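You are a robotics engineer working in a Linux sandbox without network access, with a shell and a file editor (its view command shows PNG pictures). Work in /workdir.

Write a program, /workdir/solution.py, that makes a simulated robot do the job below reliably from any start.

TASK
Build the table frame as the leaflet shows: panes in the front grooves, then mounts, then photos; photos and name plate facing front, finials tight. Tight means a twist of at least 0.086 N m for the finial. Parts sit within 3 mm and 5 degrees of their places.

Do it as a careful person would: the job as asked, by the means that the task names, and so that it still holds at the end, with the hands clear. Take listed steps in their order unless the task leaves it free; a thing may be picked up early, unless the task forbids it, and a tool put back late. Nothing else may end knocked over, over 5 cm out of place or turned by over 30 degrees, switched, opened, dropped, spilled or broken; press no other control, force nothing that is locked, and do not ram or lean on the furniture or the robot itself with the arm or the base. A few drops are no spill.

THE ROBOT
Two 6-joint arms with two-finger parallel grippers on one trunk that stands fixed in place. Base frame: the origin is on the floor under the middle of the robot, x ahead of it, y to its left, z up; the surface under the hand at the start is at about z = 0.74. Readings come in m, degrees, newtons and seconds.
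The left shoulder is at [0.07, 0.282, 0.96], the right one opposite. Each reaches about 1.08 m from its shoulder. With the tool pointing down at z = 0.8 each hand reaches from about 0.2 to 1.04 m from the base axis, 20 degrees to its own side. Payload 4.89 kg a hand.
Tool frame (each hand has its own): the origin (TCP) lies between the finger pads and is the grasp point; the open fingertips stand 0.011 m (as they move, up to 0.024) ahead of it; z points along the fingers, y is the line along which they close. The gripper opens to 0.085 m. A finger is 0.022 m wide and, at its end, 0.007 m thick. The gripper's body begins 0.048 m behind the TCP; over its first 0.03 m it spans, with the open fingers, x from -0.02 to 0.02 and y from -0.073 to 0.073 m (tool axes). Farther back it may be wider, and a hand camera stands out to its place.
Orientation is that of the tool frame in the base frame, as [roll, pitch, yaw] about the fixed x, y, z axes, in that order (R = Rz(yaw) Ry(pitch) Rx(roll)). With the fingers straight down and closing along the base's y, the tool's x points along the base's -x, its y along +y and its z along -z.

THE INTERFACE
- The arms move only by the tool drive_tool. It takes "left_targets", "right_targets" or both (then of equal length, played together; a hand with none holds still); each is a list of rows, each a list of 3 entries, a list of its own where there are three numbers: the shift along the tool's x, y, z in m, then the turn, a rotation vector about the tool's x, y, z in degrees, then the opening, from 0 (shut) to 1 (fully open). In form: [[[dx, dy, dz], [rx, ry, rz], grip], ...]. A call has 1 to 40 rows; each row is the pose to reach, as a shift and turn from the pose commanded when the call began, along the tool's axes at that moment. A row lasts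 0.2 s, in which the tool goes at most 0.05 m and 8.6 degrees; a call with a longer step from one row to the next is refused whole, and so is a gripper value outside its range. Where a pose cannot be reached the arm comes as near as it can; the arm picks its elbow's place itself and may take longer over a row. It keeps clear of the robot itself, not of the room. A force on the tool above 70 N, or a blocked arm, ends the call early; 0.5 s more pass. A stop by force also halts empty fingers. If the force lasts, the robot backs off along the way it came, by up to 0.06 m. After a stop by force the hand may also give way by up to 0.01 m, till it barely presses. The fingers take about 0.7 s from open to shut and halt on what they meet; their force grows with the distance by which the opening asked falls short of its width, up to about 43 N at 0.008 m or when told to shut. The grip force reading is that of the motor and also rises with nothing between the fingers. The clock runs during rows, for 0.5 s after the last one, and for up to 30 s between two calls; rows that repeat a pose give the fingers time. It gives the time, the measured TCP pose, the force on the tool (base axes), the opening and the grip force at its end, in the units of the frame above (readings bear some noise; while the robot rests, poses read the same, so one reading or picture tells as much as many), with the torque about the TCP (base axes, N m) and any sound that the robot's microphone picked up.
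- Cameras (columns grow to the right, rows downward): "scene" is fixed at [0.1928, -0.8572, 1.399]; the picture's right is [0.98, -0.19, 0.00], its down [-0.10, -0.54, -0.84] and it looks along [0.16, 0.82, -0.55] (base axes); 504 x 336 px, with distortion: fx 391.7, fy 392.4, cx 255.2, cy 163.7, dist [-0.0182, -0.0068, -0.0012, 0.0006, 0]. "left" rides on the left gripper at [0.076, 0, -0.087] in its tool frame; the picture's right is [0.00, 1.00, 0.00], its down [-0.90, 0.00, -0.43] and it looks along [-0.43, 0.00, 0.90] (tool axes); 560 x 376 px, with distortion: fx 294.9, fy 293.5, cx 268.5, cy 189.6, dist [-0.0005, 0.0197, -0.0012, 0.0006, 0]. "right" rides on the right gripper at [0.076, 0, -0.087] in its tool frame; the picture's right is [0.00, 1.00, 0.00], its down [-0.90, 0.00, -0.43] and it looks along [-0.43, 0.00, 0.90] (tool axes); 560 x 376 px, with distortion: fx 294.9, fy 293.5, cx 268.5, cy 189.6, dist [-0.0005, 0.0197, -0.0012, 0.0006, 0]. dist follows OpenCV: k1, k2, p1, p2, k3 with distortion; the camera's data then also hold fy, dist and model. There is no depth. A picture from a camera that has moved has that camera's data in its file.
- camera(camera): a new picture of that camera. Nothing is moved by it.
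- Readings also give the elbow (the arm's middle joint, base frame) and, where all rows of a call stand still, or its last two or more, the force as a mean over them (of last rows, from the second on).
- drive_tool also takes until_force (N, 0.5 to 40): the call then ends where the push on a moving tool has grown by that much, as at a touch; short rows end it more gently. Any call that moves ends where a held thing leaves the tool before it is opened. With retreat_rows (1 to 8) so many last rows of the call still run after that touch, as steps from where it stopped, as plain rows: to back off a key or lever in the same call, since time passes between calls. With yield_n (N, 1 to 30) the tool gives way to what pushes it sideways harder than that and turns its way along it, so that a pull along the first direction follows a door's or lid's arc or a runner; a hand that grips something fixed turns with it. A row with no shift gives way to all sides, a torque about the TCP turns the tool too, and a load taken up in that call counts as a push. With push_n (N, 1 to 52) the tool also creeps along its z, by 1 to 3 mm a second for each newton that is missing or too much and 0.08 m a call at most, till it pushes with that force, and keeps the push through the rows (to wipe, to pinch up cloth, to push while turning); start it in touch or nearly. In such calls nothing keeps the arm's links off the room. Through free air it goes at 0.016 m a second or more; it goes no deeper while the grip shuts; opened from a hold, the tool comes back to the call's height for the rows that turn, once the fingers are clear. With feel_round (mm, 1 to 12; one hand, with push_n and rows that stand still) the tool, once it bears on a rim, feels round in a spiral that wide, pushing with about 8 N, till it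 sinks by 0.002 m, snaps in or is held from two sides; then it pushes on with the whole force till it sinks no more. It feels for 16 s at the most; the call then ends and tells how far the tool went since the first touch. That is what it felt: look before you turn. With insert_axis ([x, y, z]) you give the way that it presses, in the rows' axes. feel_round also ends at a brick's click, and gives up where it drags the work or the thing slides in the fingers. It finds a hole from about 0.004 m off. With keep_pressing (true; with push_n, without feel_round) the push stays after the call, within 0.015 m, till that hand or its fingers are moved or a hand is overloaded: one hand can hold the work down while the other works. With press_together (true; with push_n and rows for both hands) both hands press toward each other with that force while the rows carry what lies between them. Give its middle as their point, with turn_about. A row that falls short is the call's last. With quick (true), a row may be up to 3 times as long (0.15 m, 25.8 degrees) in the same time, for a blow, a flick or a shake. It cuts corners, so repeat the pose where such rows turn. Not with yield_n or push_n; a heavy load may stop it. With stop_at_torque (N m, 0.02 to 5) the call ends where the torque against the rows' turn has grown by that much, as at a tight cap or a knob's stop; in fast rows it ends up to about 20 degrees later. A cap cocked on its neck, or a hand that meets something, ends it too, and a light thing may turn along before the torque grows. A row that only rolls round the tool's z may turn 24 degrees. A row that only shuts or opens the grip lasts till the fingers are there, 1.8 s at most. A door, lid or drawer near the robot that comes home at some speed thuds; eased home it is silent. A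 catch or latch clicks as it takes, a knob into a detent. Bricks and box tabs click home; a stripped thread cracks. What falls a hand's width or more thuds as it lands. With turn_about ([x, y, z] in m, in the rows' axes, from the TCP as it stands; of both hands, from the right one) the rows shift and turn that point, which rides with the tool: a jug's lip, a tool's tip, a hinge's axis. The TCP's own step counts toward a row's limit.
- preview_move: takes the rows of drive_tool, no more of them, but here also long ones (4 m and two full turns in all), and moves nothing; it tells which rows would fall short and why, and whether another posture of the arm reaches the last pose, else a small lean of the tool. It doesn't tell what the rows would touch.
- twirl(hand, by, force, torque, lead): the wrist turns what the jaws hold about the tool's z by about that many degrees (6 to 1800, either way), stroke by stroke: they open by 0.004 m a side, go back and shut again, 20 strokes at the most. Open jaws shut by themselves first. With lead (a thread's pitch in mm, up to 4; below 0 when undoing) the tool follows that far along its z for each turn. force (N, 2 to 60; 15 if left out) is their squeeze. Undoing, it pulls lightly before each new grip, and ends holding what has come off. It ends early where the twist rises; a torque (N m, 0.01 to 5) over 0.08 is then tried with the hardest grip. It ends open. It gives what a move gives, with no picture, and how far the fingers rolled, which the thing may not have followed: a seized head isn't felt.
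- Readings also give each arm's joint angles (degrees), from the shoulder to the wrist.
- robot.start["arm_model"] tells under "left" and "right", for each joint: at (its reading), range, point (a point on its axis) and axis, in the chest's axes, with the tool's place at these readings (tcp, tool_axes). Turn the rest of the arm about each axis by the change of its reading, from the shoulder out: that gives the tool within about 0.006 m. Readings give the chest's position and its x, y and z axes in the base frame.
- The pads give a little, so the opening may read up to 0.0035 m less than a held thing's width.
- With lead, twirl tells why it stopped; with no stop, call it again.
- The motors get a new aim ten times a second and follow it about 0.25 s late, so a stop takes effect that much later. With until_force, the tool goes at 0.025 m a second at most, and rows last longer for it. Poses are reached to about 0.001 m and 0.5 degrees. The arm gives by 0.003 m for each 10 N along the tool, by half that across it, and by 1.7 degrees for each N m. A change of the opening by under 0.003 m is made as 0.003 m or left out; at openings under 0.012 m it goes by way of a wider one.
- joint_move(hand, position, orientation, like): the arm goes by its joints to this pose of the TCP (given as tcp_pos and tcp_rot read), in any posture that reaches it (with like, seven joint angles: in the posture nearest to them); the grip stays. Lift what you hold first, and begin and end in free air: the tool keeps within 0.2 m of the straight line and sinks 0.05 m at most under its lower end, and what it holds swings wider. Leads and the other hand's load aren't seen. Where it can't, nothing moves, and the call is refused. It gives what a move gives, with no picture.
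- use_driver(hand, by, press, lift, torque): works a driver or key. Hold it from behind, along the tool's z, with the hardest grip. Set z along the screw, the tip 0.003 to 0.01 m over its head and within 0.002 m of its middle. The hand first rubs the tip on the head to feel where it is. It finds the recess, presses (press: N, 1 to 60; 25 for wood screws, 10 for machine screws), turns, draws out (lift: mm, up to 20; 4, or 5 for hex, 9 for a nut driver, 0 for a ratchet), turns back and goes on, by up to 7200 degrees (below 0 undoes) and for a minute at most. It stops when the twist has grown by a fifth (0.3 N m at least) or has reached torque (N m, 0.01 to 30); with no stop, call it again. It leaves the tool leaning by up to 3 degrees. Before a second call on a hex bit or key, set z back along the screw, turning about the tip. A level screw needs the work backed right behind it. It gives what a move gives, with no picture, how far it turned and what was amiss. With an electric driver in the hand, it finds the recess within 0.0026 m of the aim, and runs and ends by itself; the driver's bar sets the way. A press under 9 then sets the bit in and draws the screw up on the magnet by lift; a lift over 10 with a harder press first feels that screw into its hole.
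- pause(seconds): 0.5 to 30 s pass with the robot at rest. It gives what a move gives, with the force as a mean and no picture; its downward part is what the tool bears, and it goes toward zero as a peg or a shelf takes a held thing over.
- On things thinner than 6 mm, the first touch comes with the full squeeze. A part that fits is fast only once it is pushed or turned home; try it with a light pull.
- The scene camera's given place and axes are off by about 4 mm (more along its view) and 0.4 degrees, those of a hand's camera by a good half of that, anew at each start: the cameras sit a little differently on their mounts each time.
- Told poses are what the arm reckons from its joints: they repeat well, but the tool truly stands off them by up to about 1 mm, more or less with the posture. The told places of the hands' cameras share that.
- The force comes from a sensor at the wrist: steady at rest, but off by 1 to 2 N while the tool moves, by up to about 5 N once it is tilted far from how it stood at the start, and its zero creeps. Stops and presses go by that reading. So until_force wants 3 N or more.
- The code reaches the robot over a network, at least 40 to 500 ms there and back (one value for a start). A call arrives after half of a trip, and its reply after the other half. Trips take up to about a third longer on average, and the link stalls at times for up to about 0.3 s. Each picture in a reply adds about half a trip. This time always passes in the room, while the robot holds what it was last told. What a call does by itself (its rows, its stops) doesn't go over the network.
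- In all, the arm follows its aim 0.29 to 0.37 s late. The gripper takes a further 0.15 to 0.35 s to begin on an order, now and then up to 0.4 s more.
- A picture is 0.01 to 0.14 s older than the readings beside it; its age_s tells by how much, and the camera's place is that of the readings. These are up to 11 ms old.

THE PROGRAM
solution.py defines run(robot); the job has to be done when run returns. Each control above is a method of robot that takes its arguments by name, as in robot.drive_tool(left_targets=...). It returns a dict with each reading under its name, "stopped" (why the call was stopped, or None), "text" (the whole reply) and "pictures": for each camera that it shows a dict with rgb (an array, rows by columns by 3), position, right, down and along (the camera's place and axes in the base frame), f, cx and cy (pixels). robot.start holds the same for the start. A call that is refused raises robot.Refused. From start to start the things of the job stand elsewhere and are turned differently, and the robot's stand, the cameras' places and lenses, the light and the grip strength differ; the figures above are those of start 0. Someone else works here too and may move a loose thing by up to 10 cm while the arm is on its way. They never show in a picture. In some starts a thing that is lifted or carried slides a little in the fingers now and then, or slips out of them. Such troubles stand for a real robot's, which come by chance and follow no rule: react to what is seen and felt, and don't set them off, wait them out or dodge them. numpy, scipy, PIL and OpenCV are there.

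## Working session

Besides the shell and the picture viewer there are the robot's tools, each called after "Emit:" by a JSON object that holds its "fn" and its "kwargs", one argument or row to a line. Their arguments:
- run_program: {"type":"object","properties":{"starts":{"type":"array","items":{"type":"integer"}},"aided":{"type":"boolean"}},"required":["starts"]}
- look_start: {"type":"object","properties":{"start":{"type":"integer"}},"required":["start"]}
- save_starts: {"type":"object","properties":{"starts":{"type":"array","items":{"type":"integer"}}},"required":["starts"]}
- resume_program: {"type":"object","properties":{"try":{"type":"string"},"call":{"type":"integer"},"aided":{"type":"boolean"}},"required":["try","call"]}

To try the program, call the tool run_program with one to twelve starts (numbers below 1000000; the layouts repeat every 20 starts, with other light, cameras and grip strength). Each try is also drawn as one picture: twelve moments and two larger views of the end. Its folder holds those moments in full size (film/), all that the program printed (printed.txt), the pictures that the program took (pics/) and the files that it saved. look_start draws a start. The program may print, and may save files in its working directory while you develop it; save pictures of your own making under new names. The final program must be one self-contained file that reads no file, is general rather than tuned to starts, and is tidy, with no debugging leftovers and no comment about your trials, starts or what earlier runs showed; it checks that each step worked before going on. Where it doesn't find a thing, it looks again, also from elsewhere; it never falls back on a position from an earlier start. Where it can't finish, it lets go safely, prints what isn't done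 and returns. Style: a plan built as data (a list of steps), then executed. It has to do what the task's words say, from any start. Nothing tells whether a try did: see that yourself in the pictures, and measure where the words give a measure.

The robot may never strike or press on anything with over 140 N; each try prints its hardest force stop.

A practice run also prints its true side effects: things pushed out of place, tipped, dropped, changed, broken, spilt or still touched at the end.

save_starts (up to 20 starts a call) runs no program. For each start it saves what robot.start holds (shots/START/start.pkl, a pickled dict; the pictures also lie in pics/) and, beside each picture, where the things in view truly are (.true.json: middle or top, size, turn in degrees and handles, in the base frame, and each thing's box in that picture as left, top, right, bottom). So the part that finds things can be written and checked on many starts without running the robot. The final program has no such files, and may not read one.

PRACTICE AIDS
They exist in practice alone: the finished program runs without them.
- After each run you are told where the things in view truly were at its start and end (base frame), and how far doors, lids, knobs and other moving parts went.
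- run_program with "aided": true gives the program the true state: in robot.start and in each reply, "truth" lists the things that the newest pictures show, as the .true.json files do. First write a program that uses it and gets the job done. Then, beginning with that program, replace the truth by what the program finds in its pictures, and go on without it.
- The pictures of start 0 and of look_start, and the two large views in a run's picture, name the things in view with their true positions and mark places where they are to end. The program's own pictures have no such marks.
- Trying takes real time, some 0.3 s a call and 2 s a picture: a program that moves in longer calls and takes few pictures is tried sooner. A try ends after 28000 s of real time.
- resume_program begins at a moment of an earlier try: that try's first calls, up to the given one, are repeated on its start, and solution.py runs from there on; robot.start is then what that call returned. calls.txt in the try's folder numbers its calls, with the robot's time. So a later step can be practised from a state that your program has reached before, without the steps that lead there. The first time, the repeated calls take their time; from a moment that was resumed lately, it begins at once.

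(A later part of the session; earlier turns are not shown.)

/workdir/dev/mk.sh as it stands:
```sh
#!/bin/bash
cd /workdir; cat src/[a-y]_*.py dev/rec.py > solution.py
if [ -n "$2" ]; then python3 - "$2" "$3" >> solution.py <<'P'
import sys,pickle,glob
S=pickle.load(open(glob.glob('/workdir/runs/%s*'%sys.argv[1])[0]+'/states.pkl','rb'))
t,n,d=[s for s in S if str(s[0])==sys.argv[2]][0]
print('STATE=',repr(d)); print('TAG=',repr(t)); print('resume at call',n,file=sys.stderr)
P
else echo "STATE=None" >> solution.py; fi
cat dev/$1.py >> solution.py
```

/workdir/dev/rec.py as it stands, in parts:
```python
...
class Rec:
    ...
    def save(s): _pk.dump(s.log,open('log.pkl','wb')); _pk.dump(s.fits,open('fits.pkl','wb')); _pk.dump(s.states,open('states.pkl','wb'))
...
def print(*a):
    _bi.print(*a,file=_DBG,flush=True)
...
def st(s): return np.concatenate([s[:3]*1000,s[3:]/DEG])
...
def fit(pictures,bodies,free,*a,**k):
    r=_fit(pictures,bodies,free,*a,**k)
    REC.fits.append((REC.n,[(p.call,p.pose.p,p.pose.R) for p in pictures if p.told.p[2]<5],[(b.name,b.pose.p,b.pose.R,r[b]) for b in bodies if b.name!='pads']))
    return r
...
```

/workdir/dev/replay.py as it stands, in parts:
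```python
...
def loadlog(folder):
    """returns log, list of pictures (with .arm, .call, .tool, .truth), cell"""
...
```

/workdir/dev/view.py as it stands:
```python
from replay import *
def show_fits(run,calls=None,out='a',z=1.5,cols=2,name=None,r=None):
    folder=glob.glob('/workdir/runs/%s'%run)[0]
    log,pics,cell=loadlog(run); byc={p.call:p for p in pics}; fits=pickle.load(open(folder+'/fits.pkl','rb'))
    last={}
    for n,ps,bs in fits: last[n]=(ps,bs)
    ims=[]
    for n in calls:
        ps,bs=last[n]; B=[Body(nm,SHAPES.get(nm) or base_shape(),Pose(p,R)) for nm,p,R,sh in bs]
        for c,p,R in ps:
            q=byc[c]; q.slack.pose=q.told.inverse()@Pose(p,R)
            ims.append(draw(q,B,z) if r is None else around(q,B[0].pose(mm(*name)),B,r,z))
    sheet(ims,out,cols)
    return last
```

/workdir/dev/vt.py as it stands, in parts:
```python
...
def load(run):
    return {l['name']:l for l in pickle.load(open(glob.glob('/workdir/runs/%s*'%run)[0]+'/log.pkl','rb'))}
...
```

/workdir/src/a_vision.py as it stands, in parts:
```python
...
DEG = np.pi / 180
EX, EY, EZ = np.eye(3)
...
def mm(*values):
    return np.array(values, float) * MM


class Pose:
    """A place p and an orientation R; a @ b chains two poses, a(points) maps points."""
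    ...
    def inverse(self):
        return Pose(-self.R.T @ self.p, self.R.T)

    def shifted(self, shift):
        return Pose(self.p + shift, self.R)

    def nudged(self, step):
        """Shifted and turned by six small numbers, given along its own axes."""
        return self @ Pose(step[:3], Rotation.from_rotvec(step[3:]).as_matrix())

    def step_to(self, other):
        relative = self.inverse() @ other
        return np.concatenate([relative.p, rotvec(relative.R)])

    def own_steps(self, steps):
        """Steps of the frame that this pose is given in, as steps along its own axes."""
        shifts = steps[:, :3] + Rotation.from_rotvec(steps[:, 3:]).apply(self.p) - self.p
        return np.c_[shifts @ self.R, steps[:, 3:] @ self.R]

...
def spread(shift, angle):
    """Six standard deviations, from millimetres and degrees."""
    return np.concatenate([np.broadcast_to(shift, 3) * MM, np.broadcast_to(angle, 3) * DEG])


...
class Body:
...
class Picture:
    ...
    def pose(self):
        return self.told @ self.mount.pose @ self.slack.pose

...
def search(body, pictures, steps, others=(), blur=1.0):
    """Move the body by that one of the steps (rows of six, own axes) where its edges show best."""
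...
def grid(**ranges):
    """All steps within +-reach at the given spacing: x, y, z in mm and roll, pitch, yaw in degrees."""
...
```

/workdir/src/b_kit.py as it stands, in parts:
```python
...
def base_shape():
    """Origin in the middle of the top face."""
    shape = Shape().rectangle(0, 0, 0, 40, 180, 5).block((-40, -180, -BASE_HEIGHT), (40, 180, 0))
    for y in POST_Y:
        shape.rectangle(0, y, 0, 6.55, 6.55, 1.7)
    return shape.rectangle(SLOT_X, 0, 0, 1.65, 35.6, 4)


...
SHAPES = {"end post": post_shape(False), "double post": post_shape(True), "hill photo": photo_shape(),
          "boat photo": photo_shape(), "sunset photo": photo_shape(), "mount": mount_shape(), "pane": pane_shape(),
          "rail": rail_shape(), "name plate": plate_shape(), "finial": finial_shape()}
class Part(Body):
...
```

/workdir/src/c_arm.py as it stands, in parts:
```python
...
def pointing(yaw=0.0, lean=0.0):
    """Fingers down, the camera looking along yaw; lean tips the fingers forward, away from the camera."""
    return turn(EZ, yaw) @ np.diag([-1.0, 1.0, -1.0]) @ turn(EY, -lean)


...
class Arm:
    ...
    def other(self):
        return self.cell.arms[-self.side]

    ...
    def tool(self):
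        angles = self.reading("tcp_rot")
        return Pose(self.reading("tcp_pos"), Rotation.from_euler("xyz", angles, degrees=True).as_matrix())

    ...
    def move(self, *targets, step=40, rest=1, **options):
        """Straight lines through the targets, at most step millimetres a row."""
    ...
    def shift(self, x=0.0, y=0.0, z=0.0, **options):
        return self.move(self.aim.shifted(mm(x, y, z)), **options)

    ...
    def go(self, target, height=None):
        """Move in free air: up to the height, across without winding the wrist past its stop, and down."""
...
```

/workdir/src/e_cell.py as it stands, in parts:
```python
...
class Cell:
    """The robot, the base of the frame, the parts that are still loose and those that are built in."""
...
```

```bash
cd /workdir && cat runs/009_start4/dbg.txt
```

```text
A [-0.3  0.2  0.1  0.  -0.2  0.2] [ 0.2  -0.78 -0.1 ]
still [-0.1  0.4  0.   0.  -0.2  0.1] [ 0.4  -0.58  0.  ]
still [-0.1  0.4  0.   0.  -0.2  0.1] [ 0.4  -0.58  0.  ]
still [-0.1  0.4  0.   0.  -0.2  0.1] [ 0.4  -0.58  0.  ]
from above [-0.1  0.  -0.2  0.  -0.2  0.1] [-0.   -0.58  0.2 ]
from above [-0.2  0.  -0.3  0.  -0.2  0.1] [-0.   -0.68  0.3 ]
from above [-0.3 -0.1 -0.3  0.  -0.2  0.1] [-0.1  -0.78  0.3 ]
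from above [-0.4  0.1  0.   0.  -0.2  0.1] [ 0.1  -0.88  0.  ]
from above [-0.1  0.2 -0.3  0.  -0.2  0.1] [ 0.2  -0.58  0.3 ]
from below [-0.4  0.5  0.2  0.  -0.2  0.1] [ 0.5  -0.88 -0.2 ]
from below [-0.3 -0.2 -0.2  0.  -0.2  0.1] [-0.2  -0.78  0.2 ]
from below [-0.5  0.  -0.4  0.  -0.2  0.1] [-0.   -0.98  0.4 ]
slow above [-0.4 -0.1 -0.7  0.  -0.2  0.1] [-0.1  -0.88  0.7 ]
slow above [ 0.4  0.  -0.5  0.  -0.2  0.1] [-0.   -0.08  0.5 ]
slow above [ 0.3  0.  -0.2  0.  -0.2  0.1] [-0.   -0.18  0.2 ]
z.25 [ 0.3   0.   -0.45  0.   -0.2   0.1 ] [-0.   -0.18  0.45]
z.25 [ 0.3  0.  -0.7  0.  -0.2  0.1] [-0.   -0.18  0.7 ]
z.25 [ 0.3   0.    0.15  0.   -0.2   0.1 ] [-0.   -0.18 -0.15]
z.25 [ 0.3  0.  -0.1  0.  -0.2  0.1] [-0.   -0.18  0.1 ]
z.25 [ 0.3   0.   -0.35  0.   -0.2   0.1 ] [-0.   -0.18  0.35]
z.25 [ 0.2 -0.1  0.4  0.  -0.2  0.1] [-0.1  -0.28 -0.4 ]
z.25 [ 0.2  -0.1   0.15  0.   -0.2   0.1 ] [-0.1  -0.28 -0.15]
z.25 [ 0.2 -0.1 -0.1  0.  -0.2  0.1] [-0.1  -0.28  0.1 ]
z.25 [ 0.6  -0.2   0.65  0.   -0.2   0.1 ] [-0.2   0.12 -0.65]
z.25 [ 0.6 -0.3  0.4  0.  -0.2  0.1] [-0.3   0.12 -0.4 ]
z.25 [ 0.6  -0.3   0.15  0.   -0.2   0.1 ] [-0.3   0.12 -0.15]
z.25 [ 0.6 -0.3 -0.1  0.  -0.2  0.1] [-0.3   0.12  0.1 ]
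z.25 [ 0.4  -0.1   0.75  0.   -0.2   0.1 ] [-0.1  -0.08 -0.75]
z.25 [ 0.4 -0.1  0.5  0.  -0.2  0.1] [-0.1  -0.08 -0.5 ]
z.25 [ 0.4  -0.1   0.25  0.   -0.2   0.1 ] [-0.1  -0.08 -0.25]
z.25 [ 0.4  0.1  0.9  0.  -0.2  0.1] [ 0.1  -0.08 -0.9 ]
z1 [ 0.5  0.   1.   0.  -0.2  0.1] [-0.    0.02 -1.  ]
z1 [ 0.1 -0.1  0.9  0.  -0.2  0.1] [-0.1  -0.38 -0.9 ]
z1 [ 0.2 -0.1  1.   0.  -0.2  0.1] [-0.1  -0.28 -1.  ]
z1 [ 0.2 -0.1  1.   0.  -0.2  0.1] [-0.1  -0.28 -1.  ]
z1 [ 0.2 -0.1  1.1  0.  -0.2  0.1] [-0.1  -0.28 -1.1 ]
z1 [ 0.3 -0.1  0.7  0.  -0.2  0.1] [-0.1  -0.18 -0.7 ]
z1 [ 0.1 -0.1  1.   0.  -0.2  0.1] [-0.1  -0.38 -1.  ]
z1 [ 0.4 -0.1  0.8  0.  -0.2  0.1] [-0.1  -0.08 -0.8 ]
z1 [ 0.1 -0.2  0.9  0.  -0.2  0.1] [-0.2  -0.38 -0.9 ]
z1 [ 0.1 -0.2  0.9  0.  -0.2  0.1] [-0.2  -0.38 -0.9 ]
x.25 [ 0.1  -0.45  0.9   0.   -0.2   0.1 ] [-0.45 -0.38 -0.9 ]
x.25 [-0.3  0.2  0.8  0.  -0.2  0.1] [ 0.2  -0.78 -0.8 ]
x.25 [-0.3  -0.15  0.8   0.   -0.2   0.1 ] [-0.15 -0.78 -0.8 ]
x.25 [-0.3 -0.4  0.8  0.  -0.2  0.1] [-0.4  -0.78 -0.8 ]
x.25 [-0.3  -0.65  0.8   0.   -0.2   0.1 ] [-0.65 -0.78 -0.8 ]
x.25 [-0.3 -0.9  0.8  0.  -0.2  0.1] [-0.9  -0.78 -0.8 ]
x.25 [-0.3  -1.15  0.8   0.   -0.2   0.1 ] [-1.15 -0.78 -0.8 ]
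x.25 [-0.3 -0.3  1.   0.  -0.2  0.1] [-0.3  -0.78 -1.  ]
x.25 [-0.3  -0.55  1.    0.   -0.2   0.1 ] [-0.55 -0.78 -1.  ]
x.25 [-0.3 -0.8  1.   0.  -0.2  0.1] [-0.8  -0.78 -1.  ]
x.25 [-0.3  -1.05  1.    0.   -0.2   0.1 ] [-1.05 -0.78 -1.  ]
x.25 [ 0.1 -0.1  0.9  0.  -0.2  0.1] [-0.1  -0.38 -0.9 ]
z3 guarded [ 0.1 -0.2  0.8  0.  -0.2  0.1] [-0.2  -0.38 -0.8 ]
z3 guarded [ 0.1 -0.3  0.8  0.  -0.2  0.1] [-0.3  -0.38 -0.8 ]
z3 guarded [ 0.2 -0.2  0.8  0.  -0.2  0.1] [-0.2  -0.28 -0.8 ]
z3 guarded [ 0.  -0.1  1.   0.  -0.2  0.1] [-0.1  -0.48 -1.  ]
z3 guarded [ 0.1 -0.2  0.7  0.  -0.2  0.1] [-0.2  -0.38 -0.7 ]
z3 guarded [ 0.3 -0.5  1.   0.  -0.2  0.1] [-0.5  -0.18 -1.  ]
z3 yield [ 0.2 -0.5  1.   0.  -0.2  0.1] [-0.5  -0.28 -1.  ]
z3 yield [ 0.1 -0.7  0.9  0.  -0.2  0.1] [-0.7  -0.38 -0.9 ]
z3 yield [ 0.1 -0.5  1.1  0.  -0.2  0.1] [-0.5  -0.38 -1.1 ]
z3 yield [ 0.  -0.7  0.9  0.  -0.2  0.1] [-0.7  -0.48 -0.9 ]
z3 yield [ 0.2 -0.6  1.1  0.  -0.2  0.1] [-0.6  -0.28 -1.1 ]
z3 yield [ 0.1 -0.8  0.1  0.  -0.2  0.1] [-0.8  -0.38 -0.1 ]
push [ 0.1 -0.7  2.   0.  -0.2  0.1] [-0.7  -0.38 -2.  ]
push [ 0.1 -0.7  3.1  0.  -0.2  0.1] [-0.7  -0.38 -3.1 ]
push [ 0.1 -0.7  3.9  0.  -0.2  0.1] [-0.7  -0.38 -3.9 ]
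push [ 0.1 -0.7  5.2  0.  -0.2  0.1] [-0.7  -0.38 -5.2 ]
```

```bash
cd /workdir && cat > dev/e7.py <<'E'
def run(robot):
    r=Rec(robot); cell=Cell(r); arm=cell.arms[1]
    A=Pose((0.462,0.0,1.05),pointing(-90)); tip=Pose(mm(0,0,137))
    def rep(tag): print(tag,st(arm.aim.step_to(arm.tool)),'abs',st(A.step_to(arm.tool))[3:])
    try:
        arm.other.go(Pose((0.42,-0.38,1.12),pointing())); arm.go(A); rep('A')
        for k in range(12): arm.move(arm.aim.nudged(spread(0,[.1,0,0]))); rep('rx.1')
        for k in range(10): arm.move(arm.aim.nudged(spread([0,0,2],[-.1,0,0])),step=1); rep('rx-.1,z2')
        for k in range(5): arm.move(A.nudged(spread(0,[0,0,3])),A); rep('via yaw3')
        for k in range(5): arm.move(A.nudged(spread(0,[2,0,0])),A); rep('via rx2')
        for k in range(5): arm.move(A.shifted(mm(0,0,40)),A); rep('via z40')
        for k in range(5): arm.move(A.shifted(mm(0,0,30)));arm.move(A,step=3,until_force=4); rep('via z30 slow')
        arm.aim=Pose(arm.aim.p,arm.tool.R)
        for k in range(5): arm.move(arm.aim.shifted(mm(0,0,30)));arm.shift(z=-30,step=3,until_force=4); rep('adopted z30 slow')
    except Exception as e: print(repr(e))
    finally: r.save()
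E
dev/mk.sh e7; python3 - <<'E'
import pickle,numpy as np
log=pickle.load(open('/workdir/runs/008_start4/log.pkl','rb'))
for i,(n,kw,o) in enumerate(log):
    if o.get('stopped'): print(i,o['text'][:900]); print(o['stopped']); print(list(o)); break
E
```

```text
55 clock: 114.3
left_tcp_pos: [0.3764, -0.0203, 1.0254]
left_tcp_rot: [179.7, 31.9, 140.0]
left_ft_force: [1.3, 0.0, 0.9]
left_ft_torque: [0.07, 0.15, -0.07]
left_gripper_width: 0.085
left_grip_force: 0.0
left_joint angles: [40.2, -2.7, 0.0, 124.5, 153.6, 90.5, 0.2]
left_elbow: [0.04, 0.428, 1.3852]
right_tcp_pos: [0.4623, -0.0997, 0.9018]
right_tcp_rot: [-179.9, 0.2, -89.6]
right_ft_force: [-0.5, -0.8, 1.3]
right_ft_torque: [0.02, -0.09, 0.0]
right_gripper_width: 0.0226
right_grip_force: 26.8
right_joint angles: [23.4, 11.0, 0.0, 115.6, 126.7, 89.9, -67.1]
right_elbow: [0.1309, -0.3821, 1.3772]
right joints allow a turn about the tool's z of: [240.0, -100.0]
chest position: [-0.0, -0.0003, 0.9598]
chest axes: [[1.0, 0.0, 0.0], [0.0, 1.0, 0.0], [0.0, 0.0, 1.0]]
stopped in row 11 (right hand): the force on the tool changed by as much as was asked; the commanded pose now lies on the row's lin
stopped in row 11 (right hand): the force on the tool changed by as much as was asked; the commanded pose now lies on the row's line, as far along as the tool got
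['stopped', 'text', 'clock', 'left_tcp_pos', 'left_tcp_rot', 'left_ft_force', 'left_ft_torque', 'left_gripper_width', 'left_grip_force', 'left_joint angles', 'left_elbow', 'right_tcp_pos', 'right_tcp_rot', 'right_ft_force', 'right_ft_torque', 'right_gripper_width', 'right_grip_force', 'right_joint angles', 'right_elbow', "right joints allow a turn about the tool's z of", 'chest position', 'chest axes', 'stopped in row 11 (right hand)', 'truth', 'pictures']
```

Emit:
{"fn": "run_program", "kwargs": {
  "starts": [4],
  "aided": true
}}

```text
start 4: the program ran to its end; ended at 105 s after 59 calls; force stops 0; side effects: none; picture: runs/010_start4/film.png
truly, at the start (base frame, m): end post middle [0.317, 0.2, 0.835], turned -90.0 degrees; double grooved post middle [0.417, 0.2, 0.835], turned -90.0 degrees; double grooved post middle [0.417, -0.3, 0.835], turned -90.0 degrees; end post middle [0.317, -0.3, 0.835], turned -90.0 degrees; small pane middle [0.302, 0.315, 0.815], turned -90.0 degrees; small window mount middle [0.562, 0.315, 0.815], turned -90.0 degrees; hill photo middle [0.417, -0.422, 0.815], turned -90.0 degrees; small pane middle [0.387, 0.315, 0.815], turned -90.0 degrees; small window mount middle [0.562, 0.195, 0.815], turned -90.0 degrees; boat photo middle [0.532, -0.408, 0.815], turned -90.0 degrees; small pane middle [0.472, 0.315, 0.815], turned -90.0 degrees; small window mount middle [0.562, -0.29, 0.815], turned -90.0 degrees; sunset photo middle [0.302, -0.408, 0.815], turned -90.0 degrees; top rail middle [0.385, -0.013, 0.758], turned 94.0 degrees; name plate middle [0.299, -0.05, 0.767], turned -90.0 degrees; finial middle [0.304, 0.153, 0.762], turned 112.0 degrees
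truly, at the end (base frame, m): end post middle [0.317, 0.2, 0.835], turned -90.0 degrees; double grooved post middle [0.417, 0.2, 0.835], turned -90.0 degrees; double grooved post middle [0.417, -0.3, 0.835], turned -90.0 degrees; end post middle [0.317, -0.3, 0.835], turned -90.0 degrees; small pane middle [0.302, 0.315, 0.815], turned -90.0 degrees; small window mount middle [0.562, 0.315, 0.815], turned -90.0 degrees; hill photo middle [0.417, -0.422, 0.815], turned -90.0 degrees; small pane middle [0.387, 0.315, 0.815], turned -90.0 degrees; small window mount middle [0.562, 0.195, 0.815], turned -90.0 degrees; boat photo middle [0.532, -0.408, 0.815], turned -90.0 degrees; small pane middle [0.472, 0.315, 0.815], turned -90.0 degrees; small window mount middle [0.562, -0.29, 0.815], turned -90.0 degrees; sunset photo middle [0.302, -0.408, 0.815], turned -90.0 degrees; top rail middle [0.385, -0.013, 0.758], turned 94.0 degrees; name plate middle [0.299, -0.05, 0.767], turned -90.0 degrees; finial middle [0.304, 0.153, 0.762], turned 112.0 degrees
```

```bash
cd /workdir && cat runs/010_start4/dbg.txt
```

```text
A [-0.3  0.2  0.1  0.  -0.2  0.2] abs [ 0.  -0.2  0.2]
rx.1 [-0.1  0.4 -0.  -0.1 -0.2  0.1] abs [ 0.  -0.2  0.1]
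rx.1 [-0.1  0.4 -0.  -0.2 -0.2  0.1] abs [ 0.  -0.2  0.1]
rx.1 [-0.2  0.6 -0.1  0.1 -0.1  0.1] abs [ 0.4 -0.1  0.1]
rx.1 [-0.1  0.4 -0.   0.  -0.1  0.1] abs [ 0.4 -0.1  0.1]
rx.1 [-0.1  0.4 -0.  -0.1 -0.1  0.1] abs [ 0.4 -0.1  0.1]
rx.1 [-0.1  0.4 -0.  -0.2 -0.1  0.1] abs [ 0.4 -0.1  0.1]
rx.1 [-0.1  0.4 -0.  -0.3 -0.1  0.1] abs [ 0.4 -0.1  0.1]
rx.1 [-0.1   0.4  -0.01 -0.4  -0.1   0.1 ] abs [ 0.4 -0.1  0.1]
rx.1 [-0.1   0.5  -0.11 -0.    0.1   0.1 ] abs [0.9 0.1 0.1]
rx.1 [-0.1   0.5  -0.01 -0.1   0.1   0.1 ] abs [0.9 0.1 0.1]
rx.1 [-0.1   0.5  -0.01 -0.2   0.1   0.1 ] abs [0.9 0.1 0.1]
rx.1 [-0.1   0.5  -0.01 -0.3   0.1   0.1 ] abs [0.9 0.1 0.1]
rx-.1,z2 [ 0.1   0.54 -0.11 -0.2   0.1   0.1 ] abs [0.9 0.1 0.1]
rx-.1,z2 [ 0.1   0.27 -0.4  -0.1   0.1   0.1 ] abs [0.9 0.1 0.1]
rx-.1,z2 [ 0.1   0.21 -0.5  -0.    0.1   0.1 ] abs [0.9 0.1 0.1]
rx-.1,z2 [ 0.1   0.24 -0.5   0.1   0.1   0.1 ] abs [0.9 0.1 0.1]
rx-.1,z2 [ 0.2   0.17 -0.4   0.2   0.1   0.1 ] abs [0.9 0.1 0.1]
rx-.1,z2 [-0.    0.39 -0.5  -0.2  -0.1   0.1 ] abs [ 0.4 -0.1  0.1]
rx-.1,z2 [ 0.2   0.41 -0.6  -0.1  -0.1   0.1 ] abs [ 0.4 -0.1  0.1]
rx-.1,z2 [0.   0.04 0.   0.1  0.   0.1 ] abs [0.5 0.  0.1]
rx-.1,z2 [ 0.2   0.05  0.    0.1  -0.1   0.1 ] abs [ 0.4 -0.1  0.1]
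rx-.1,z2 [ 0.1   0.16  0.    0.2  -0.1   0.1 ] abs [ 0.4 -0.1  0.1]
via yaw3 [ 0.3 -0.4 -0.4  0.  -0.2  0.3] abs [ 0.  -0.2  0.3]
via yaw3 [ 0.3 -0.4 -0.4  0.  -0.2  0.2] abs [ 0.  -0.2  0.2]
via yaw3 [ 0.2 -0.4 -0.4  0.  -0.2  0. ] abs [ 0.  -0.2  0. ]
via yaw3 [ 0.2 -0.5 -0.4  0.  -0.2  0.3] abs [ 0.  -0.2  0.3]
via yaw3 [ 0.2 -0.5 -0.4  0.  -0.2  0.1] abs [ 0.  -0.2  0.1]
via rx2 [ 0.2  0.  -0.5  0.3 -0.1  0.1] abs [ 0.3 -0.1  0.1]
via rx2 [ 0.1  0.1  0.   0.1 -0.2  0.1] abs [ 0.1 -0.2  0.1]
via rx2 [ 0.2 -0.1 -0.2 -0.2 -0.2  0.1] abs [-0.2 -0.2  0.1]
via rx2 [ 0.5 -0.3 -0.6  0.1  0.   0.1] abs [0.1 0.  0.1]
via rx2 [ 0.5  0.1  0.  -0.2 -0.   0.1] abs [-0.2 -0.   0.1]
via z40 [ 0.3  0.5  0.  -0.2 -0.   0.1] abs [-0.2 -0.   0.1]
via z40 [ 0.4  0.1  0.1 -0.2 -0.   0.1] abs [-0.2 -0.   0.1]
via z40 [ 0.2  0.3 -0.2 -0.2 -0.   0. ] abs [-0.2 -0.   0. ]
via z40 [ 0.1  0.  -0.1 -0.2 -0.   0.1] abs [-0.2 -0.   0.1]
via z40 [-0.2 -0.1  0.2 -0.2 -0.   0.1] abs [-0.2 -0.   0.1]
via z30 slow [-0.1 -0.1 -0.4 -0.2 -0.   0.1] abs [-0.2 -0.   0.1]
via z30 slow [-0.1 -0.3  0.2 -0.2 -0.   0.1] abs [-0.2 -0.   0.1]
via z30 slow [-0.3 -0.2 -0.3 -0.2 -0.   0.1] abs [-0.2 -0.   0.1]
via z30 slow [ 0.4  0.  -0.1 -0.2 -0.   0.1] abs [-0.2 -0.   0.1]
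via z30 slow [-0.   0.2 -0.1 -0.2 -0.   0.1] abs [-0.2 -0.   0.1]
adopted z30 slow [-0.2 -0.1 -0.4  0.   0.  -0.1] abs [-0.2 -0.   0. ]
adopted z30 slow [ 0.5  0.3  0.2  0.   0.  -0.1] abs [-0.2 -0.   0. ]
adopted z30 slow [ 0.2 -0.2  0.2  0.   0.   0. ] abs [-0.2 -0.   0.1]
adopted z30 slow [0.1 0.2 0.1 0.  0.  0. ] abs [-0.2 -0.   0.1]
adopted z30 slow [-0.1  0.  -0.1  0.   0.   0. ] abs [-0.2 -0.   0.1]
```

```bash
cd /workdir/dev && cat > t16.py <<'E'
from view import *
run=sys.argv[1]; name=sys.argv[2]; ks=[int(a) for a in sys.argv[3:]]
folder=glob.glob('/workdir/runs/%s'%run)[0]
fits=pickle.load(open(folder+'/fits.pkl','rb'))
last={}
for n,ps,bs in fits: last[n]=(ps,bs)
calls=[n for n,(ps,bs) in last.items() if bs and name in bs[0][0] and len(bs)>1]
print([(n,round(last[n][1][0][3],2)) for n in calls])
show_fits(run,[calls[k] for k in ks],z=1.75)
E
python3 t16.py 008_start11 pane 1 4
```

```text
[(298, np.float64(0.55)), (304, np.float64(0.61)), (313, np.float64(0.83)), (326, np.float64(0.54)), (332, np.float64(0.68)), (341, np.float64(0.8)), (354, np.float64(0.76)), (363, np.float64(0.83))]
```

View /workdir/v/a.png

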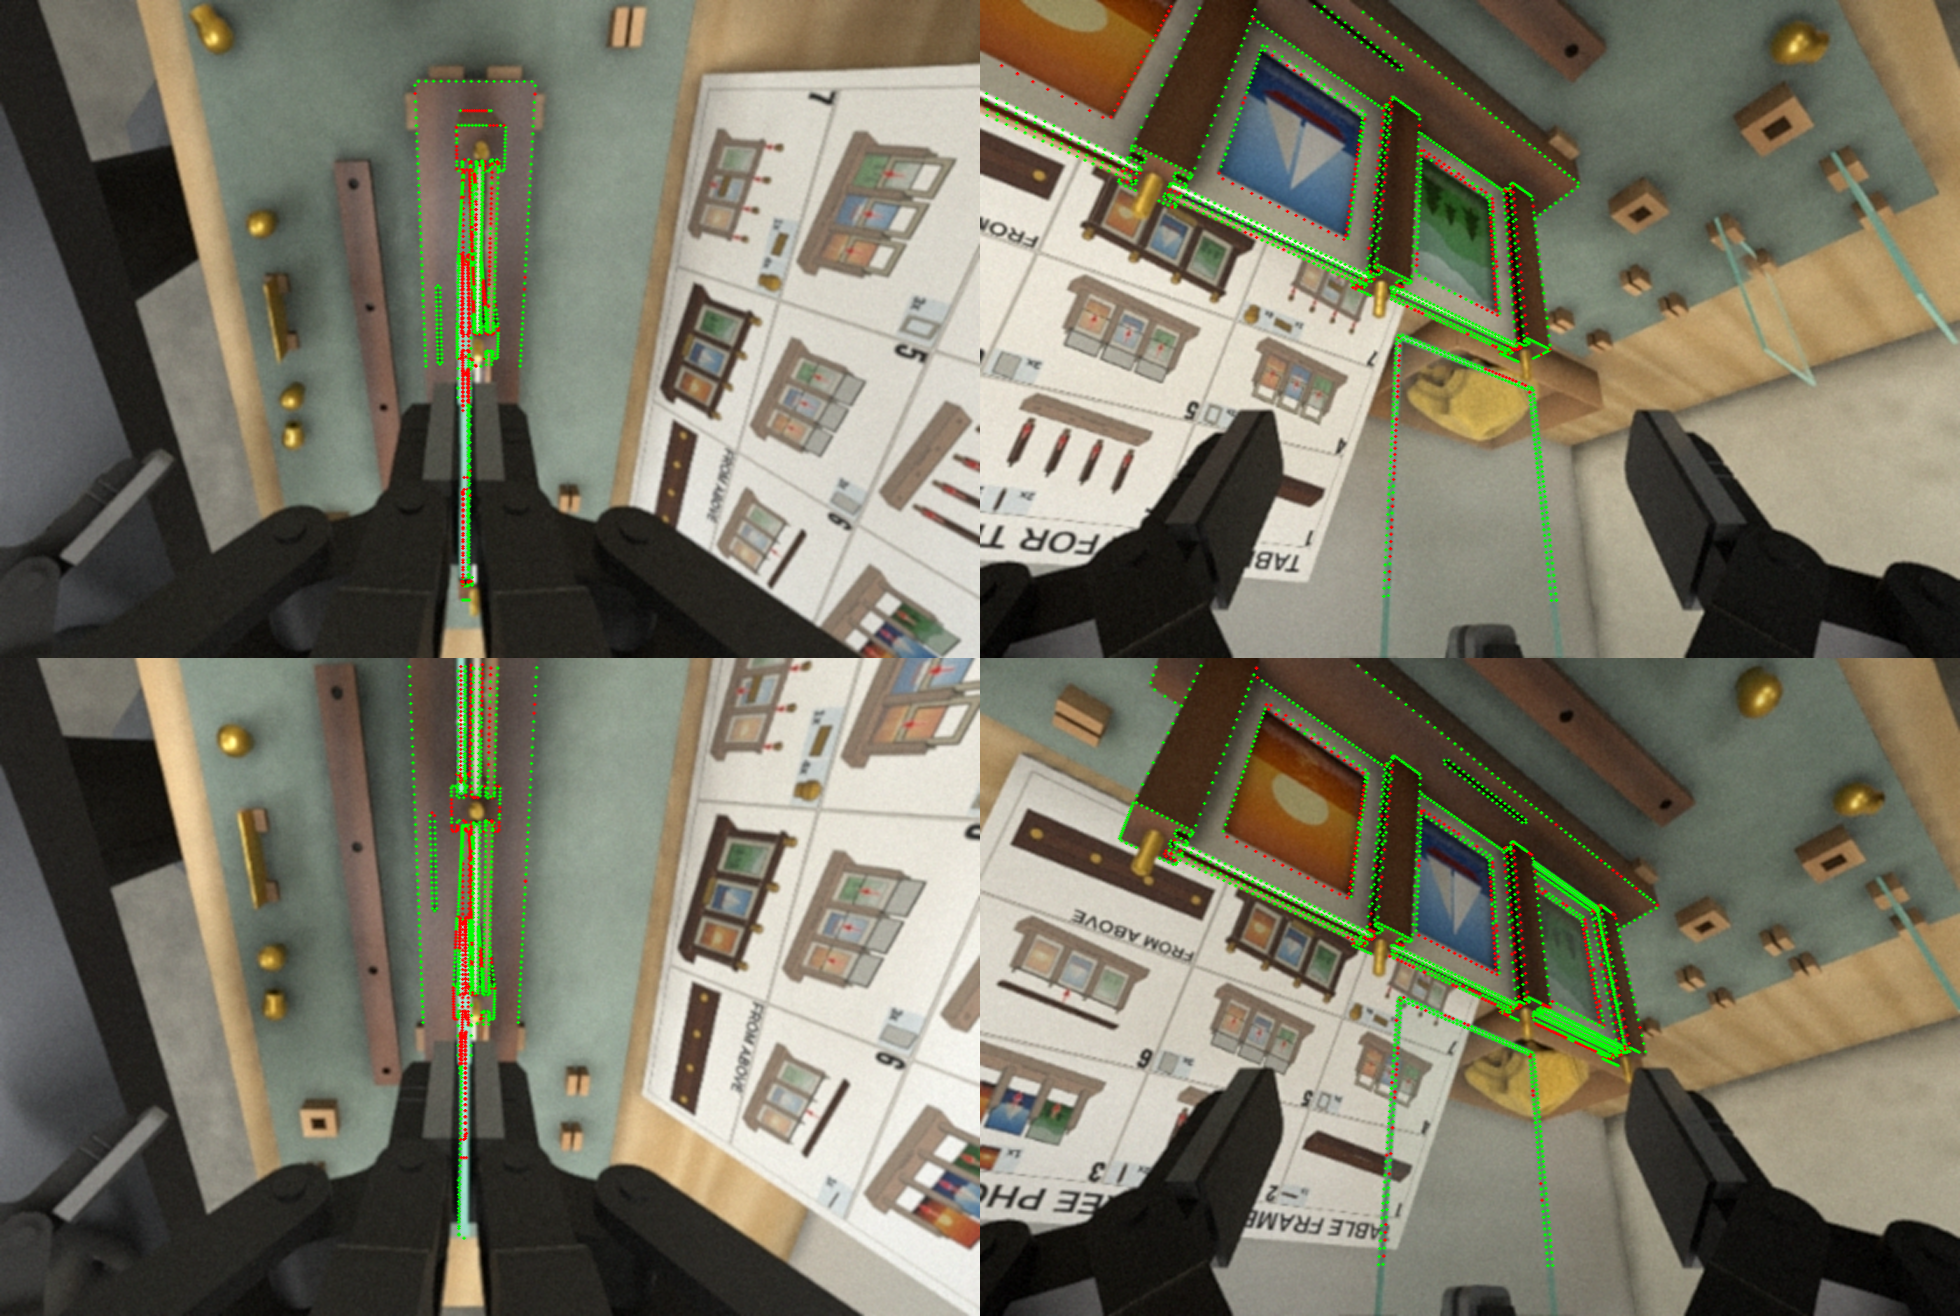

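```bash
cd /workdir/dev && cat > t17.py <<'E'
from replay import *
def instances(run):
    folder=glob.glob('/workdir/runs/%s'%run)[0]
    log,pics,cell=loadlog(run); byc={p.call:p for p in pics}; fits=pickle.load(open(folder+'/fits.pkl','rb'))
    S=pickle.load(open(folder+'/states.pkl','rb'))[0][2]
    for s,(m,aim,o) in S['arms'].items(): cell.arms[s].mount.pose=Pose(*m)
    last={}
    for n,ps,bs in fits: last[n]=(ps,bs)
    out=[]; cur=None
    for n,(ps,bs) in last.items():
        if len(ps)!=2: continue
        P=[byc[c] for c,_,_ in ps]
        if P[0].arm is P[1].arm:
            h=P[0].arm.name; k=next(i for i in range(n,len(log)) if log[i][0]=='drive_tool' and log[i][1][h+'_targets'][-1][2]==0)
            o=log[k][2]; T=Pose(o[h+'_tcp_pos'],Rotation.from_euler('xyz',o[h+'_tcp_rot'],degrees=True).as_matrix())
            held=T.inverse()@Pose(*bs[0][1:3]); cur=held
        else:
            w=log[n][2].get(P[0].arm.name+'_gripper_width') or next(log[i][2][P[0].arm.name+'_gripper_width'] for i in range(n,0,-1) if log[i][0]=='drive_tool')
            frame=[Body(nm,SHAPES.get(nm) or base_shape(),Pose(p,R)) for nm,p,R,sh in bs[1:]]
            out.append((n,bs[0][0],cur,P,frame,w<0.05,Pose(*bs[0][1:3])))
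    return out
def squared(held):
    R=held.R; i=np.argmax(np.abs(R[1])); a=R[:,i]*np.sign(R[1,i])
    return Pose(held.p*(1,0,1),Rotation.from_rotvec(np.cross(a,EY)).as_matrix()@R)
if __name__=='__main__':
  for run in sys.argv[1:]:
    for n,name,held,P,frame,holding,old in instances(run):
        if not holding or name=='rail': continue
        t=time.time(); held=squared(held); part=Part(name,P[0].tool@held)
        for p in P: p.slack.pose=Pose()
        slacks={p.slack:spread(.7,.08) for p in P}
        fit(P,frame,slacks,[part],reaches=(2,1.2,.9))
        hand=P[0].pose@(P[0].told@P[0].mount.pose).inverse()@P[0].tool
        part.pose=prior=hand@held
        sig=np.abs(held.R.T); free={part:np.r_[sig@mm(1,.25,1),sig@np.array([.12,.4,.12])*DEG]}
        a=fit(P,[part],free,frame,reaches=(1.2,.9,.8))[part]; A=part.pose; part.pose=prior
        search(part,P,held.own_steps(grid(x=(8,1),z=(8,1),pitch=(5,.5))),frame)
        search(part,P,held.own_steps(grid(x=(2,.4),z=(2,.4),pitch=(1,.2))),frame,blur=.7)
        b=fit(P,[part],free,frame,reaches=(1.2,.9,.8))[part]
        print(n,name[:6],st(P[0].tool.step_to(hand))[:3],'A %.2f'%a,st(prior.step_to(A))[:4],'B %.2f'%b,st(prior.step_to(part.pose))[:4],'old',st(prior.step_to(old))[:3])
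E
python3 t17.py 008_start11 008_start4 | sed 's/  */ /g'
```

```text
51 double [-0.08 0.25 -0.06] A 0.70 [-0.07 0.11 0.13 0.04] B 0.70 [-0.07 0.1 0.39 0.15] old [-0.13 0.34 0.11]
76 end po [-0.15 0.04 -0.09] A 0.72 [0.17 0.04 0.22 0.02] B 0.75 [0.17 0.3 0.53 0.19] old [0.35 0.13 0.78]
82 end po [-0.35 0.41 0.11] A 0.71 [0.16 0.1 0.19 0.06] B 0.73 [0.17 0.31 0.64 0.2 ] old [0.36 0.22 0.82]
105 double [-0.06 0.21 0.46] A 0.67 [-0.44 0.03 -0.27 0.07] B 0.66 [-0.44 0.06 -0.41 0.08] old [-0.81 -0.4 -0.3 ]
128 end po [-0.42 0.07 0.4 ] A 0.77 [ 0.03 -0.01 0.05 -0. ] B 0.77 [ 0.03 -0.01 0.05 -0. ] old [0.14 0.18 0.21]
151 hill p [-0.34 0.11 -0.15] A 0.82 [ 0.01 -0.06 0.45 0.18] B 0.82 [0.01 0.35 0.34 0.45] old [0.04 0.33 0.34]
174 boat p [-0. 0.65 0.12] A 0.78 [ 0.08 -0.12 1.34 0.15] B 0.78 [ 0.06 -0.11 1.41 0.15] old [0.39 0.38 1.31]
180 boat p [-0.28 0.39 0.23] A 0.79 [-0.03 -0.16 1.04 0.11] B 0.79 [-0.04 -0.15 1.06 0.14] old [-0.08 -0.45 1.18]
203 sunset [ 0.35 0.04 -0.84] A 0.76 [ 0.03 0.4 0.35 -0.12] B 0.75 [0.02 1.06 0.35 0.13] old [-0.02 1.01 0.41]
226 mount [0.01 0.25 0.08] A 0.77 [ 0.19 -0.04 0.43 0.13] B 0.80 [ 0.18 -0.47 0.44 -0.13] old [ 0.21 -0.16 0.54]
248 mount [-0. 0.08 -0.11] A 0.69 [ 0.05 -0. 0.24 -0.12] B 0.64 [0.1 1.35 1.06 0.24] old [0.33 1.41 0.72]
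270 mount [ 0. 0.42 -0.45] A 0.72 [ 0.28 -0.12 -0.5 0.05] B 0.72 [ 0.27 -0.36 -0.5 -0.04] old [ 0.41 -1.44 0.21]
276 mount [-0.25 0.36 -0.1 ] A 0.71 [ 0.19 -0.11 -0.25 -0.01] B 0.72 [ 0.18 -0.22 -0.24 -0.06] old [ 0.3 -0.08 -0.32]
298 pane [-0.05 0.24 -0.27] A 0.60 [-0.07 -0.49 0.07 -0.04] B 0.57 [-0.09 -1.87 -2.1 -0.08] old [-0.3 -1.56 0.96]
304 pane [ 0.13 -0.28 -0.38] A 0.51 [ 0.1 -0.4 0.17 0.15] B 0.48 [ 0.03 -2.27 0.19 -0. ] old [ 0.08 -1.24 -0.23]
326 pane [0.04 0.3 0.16] A 0.63 [ 0.21 -0.16 -0.01 0.06] B 0.54 [ 0.17 -1.8 -0.02 -0.46] old [ 0.19 -1.98 -0.63]
332 pane [-0.2 0.29 0.17] A 0.69 [-0.09 -0.31 0.13 -0.05] B 0.68 [-0.09 -0.46 0.41 -0.06] old [-0.11 -0.21 0.55]
354 pane [ 0.26 0.29 -0.16] A 0.75 [-0.06 -0.09 -0.15 0.13] B 0.75 [-0.06 -0.21 -0.3 0.09] old [ 0.02 -0.16 -0.2 ]
51 double [-0.11 0.38 -0.16] A 0.75 [-0.1 0.01 -0.1 -0. ] B 0.75 [-0.1 0.01 -0.1 -0. ] old [-0.09 -0.02 0.07]
76 end po [-0.37 0.13 0.17] A 0.75 [-0.27 -0.1 0.41 -0.05] B 0.76 [-0.28 -0.12 0.52 -0.03] old [-0.52 -0.06 0.81]
99 double [ 0.25 0.39 -0.03] A 0.75 [-0.16 0.07 -0.21 0.05] B 0.75 [-0.16 0.07 -0.21 0.05] old [-0.2 0.1 -0.36]
105 double [0.19 0.21 0.04] A 0.75 [-0.05 0.03 -0.01 -0.04] B 0.75 [-0.05 0.03 -0.01 -0.04] old [ 0.08 0.18 -0.29]
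128 end po [-0.19 0.17 0.2 ] A 0.85 [-0.12 0.08 0.08 -0.01] B 0.85 [-0.12 0.08 0.08 -0.01] old [-0.18 0.13 0.02]
151 hill p [-0.23 0.55 -0.09] A 0.78 [-0.07 0.16 0.82 0.27] B 0.82 [-0.13 0.1 0.87 0.38] old [-0.4 -0.15 1.2 ]
157 hill p [-0.21 0.64 0.02] A 0.84 [ 0.04 -0.03 0.64 0.07] B 0.82 [0.06 0.05 0.65 0.19] old [-0.16 0.18 0.93]
163 hill p [-0.35 0.52 0.28] A 0.86 [-0.12 0.3 -2.03 0.18] B 0.85 [-0.1 0.28 -2.24 0.18] old [-0.24 0.43 -2.01]
169 hill p [-0.39 0.54 0.35] A 0.79 [ 0.01 0.29 -1.84 0.21] B 0.82 [ 0.01 0.55 -2.29 0.36] old [-0.05 0.42 -2.15]
175 hill p [-0.23 0.62 0.24] A 0.75 [-0.24 0.16 -1.42 0.12] B 0.83 [-0.27 0.65 -2.28 0.39] old [-0.39 0.4 -2.08]
181 hill p [-0.42 0.45 0.22] A 0.85 [-0.13 0.34 -1.96 0.23] B 0.84 [-0.14 0.7 -2.1 0.45] old [-0.28 0.83 -1.89]
204 boat p [-0.27 0.02 0.51] A 0.82 [-0.1 -0.07 1.36 0.05] B 0.83 [-0.16 0.49 1.41 0.32] old [-0.42 0.77 1.7 ]
210 boat p [-0.31 0.32 0.1 ] A 0.85 [-0.05 -0.1 1.08 0.01] B 0.85 [-0.07 -0.08 1.11 -0.03] old [-0.23 0.13 1.33]
233 sunset [-0.15 0.14 -0.02] A 0.81 [-0.08 0.05 1.22 -0.1 ] B 0.75 [-0.08 0.66 1.22 -0.05] old [-0.3 0.62 1.45]
256 mount [-0.13 0.59 0.09] A 0.75 [-0.18 0.07 -0.52 -0.17] B 0.75 [-0.16 -0.01 -0.74 -0.29] old [-0.18 -0.37 -0.68]
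278 mount [-0.31 -0.1 0.2 ] A 0.70 [ 0.07 -0.04 0.76 0.05] B 0.68 [0.09 1.03 0.81 0.11] old [0.32 1.05 0.72]
300 mount [ 0.05 0.92 -0.26] A 0.68 [-0.22 -0.06 0.05 -0.33] B 0.72 [-0.24 -0.14 -3.67 -0.38] old [-0.22 -0. -4.79]
306 mount [-0.05 0.88 -0.19] A 0.69 [-0.15 -0.14 0.02 -0.26] B 0.76 [-0.21 -0.53 -5.24 -0.42] old [-0.03 -0.85 -5.35]
312 mount [-0.17 0.73 -0.02] A 0.71 [-0.25 0.1 0.16 -0.19] B 0.79 [-0.28 0.02 -4.83 -0.28] old [-0.12 -0.43 -4.69]
318 mount [-0.09 0.98 -0. ] A 0.69 [-0.27 -0. -0.43 -0.26] B 0.77 [-0.35 -0.39 -4.75 -0.56] old [-0.09 0.15 -3.51]
324 mount [-0.07 0.6 -0.28] A 0.74 [-0.27 -0.15 0.12 -0.21] B 0.80 [-0.3 -0.31 -5.29 -0.28] old [-0.2 0.04 -5.33]
330 mount [-0.18 0.54 0.21] A 0.73 [-0.4 0.08 -0.36 -0.2 ] B 0.79 [-0.43 -0.04 -4.71 -0.37] old [-0.35 0.49 -3.35]
336 mount [-0.16 0.72 -0.06] A 0.71 [-0.35 -0.03 0.55 -0.26] B 0.77 [-0.39 0.02 -4.79 -0.23] old [-0.18 -0.2 -5.03]
358 pane [-0.21 0.86 -0.06] A 0.70 [-0.03 -0.04 -0.28 0.01] B 0.67 [-0.02 -0.01 -2.43 -0.05] old [-0.68 -1.85 -2.18]
364 pane [-0.05 0.61 -0.35] A 0.65 [-0.04 -0.3 -0.15 -0.01] B 0.71 [-0.04 -0.88 -0.2 -0.14] old [-0.66 -3.03 -1.67]
370 pane [-0.33 0.64 -0.14] A 0.76 [-0.11 -0.3 -0.01 0.05] B 0.76 [-0.11 -0.3 -0.01 0.05] old [-0.43 -0.98 -1.68]
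376 pane [-0.06 0.64 -0.29] A 0.68 [-0.17 -0.22 -0.29 -0.02] B 0.68 [-0.19 -0.85 -0.31 -0.24] old [-0.47 -2.19 -0.04]
398 pane [-0.18 0.61 0.78] A 0.70 [-0.01 0.17 0.12 0.06] B 0.73 [-0.02 0.23 0.42 0.02] old [-0.17 0.14 1.04]
404 pane [-0.24 0.62 0.59] A 0.72 [-0.11 0.18 0.24 0.08] B 0.74 [-0.13 0.27 0.32 0.06] old [-0.22 -0.54 0.97]
426 pane [-0.08 0.77 -0.45] A 0.77 [-0.18 -0.2 0.07 -0.01] B 0.77 [-0.19 -0.49 -0.03 -0.25] old [-0.1 -0.35 -0.08]
432 pane [-0.18 0.83 -0.56] A 0.77 [-0.16 -0.17 0.1 -0. ] B 0.77 [-0.16 -0.21 -0.01 -0.07] old [-0.2 -0.27 0. ]
```

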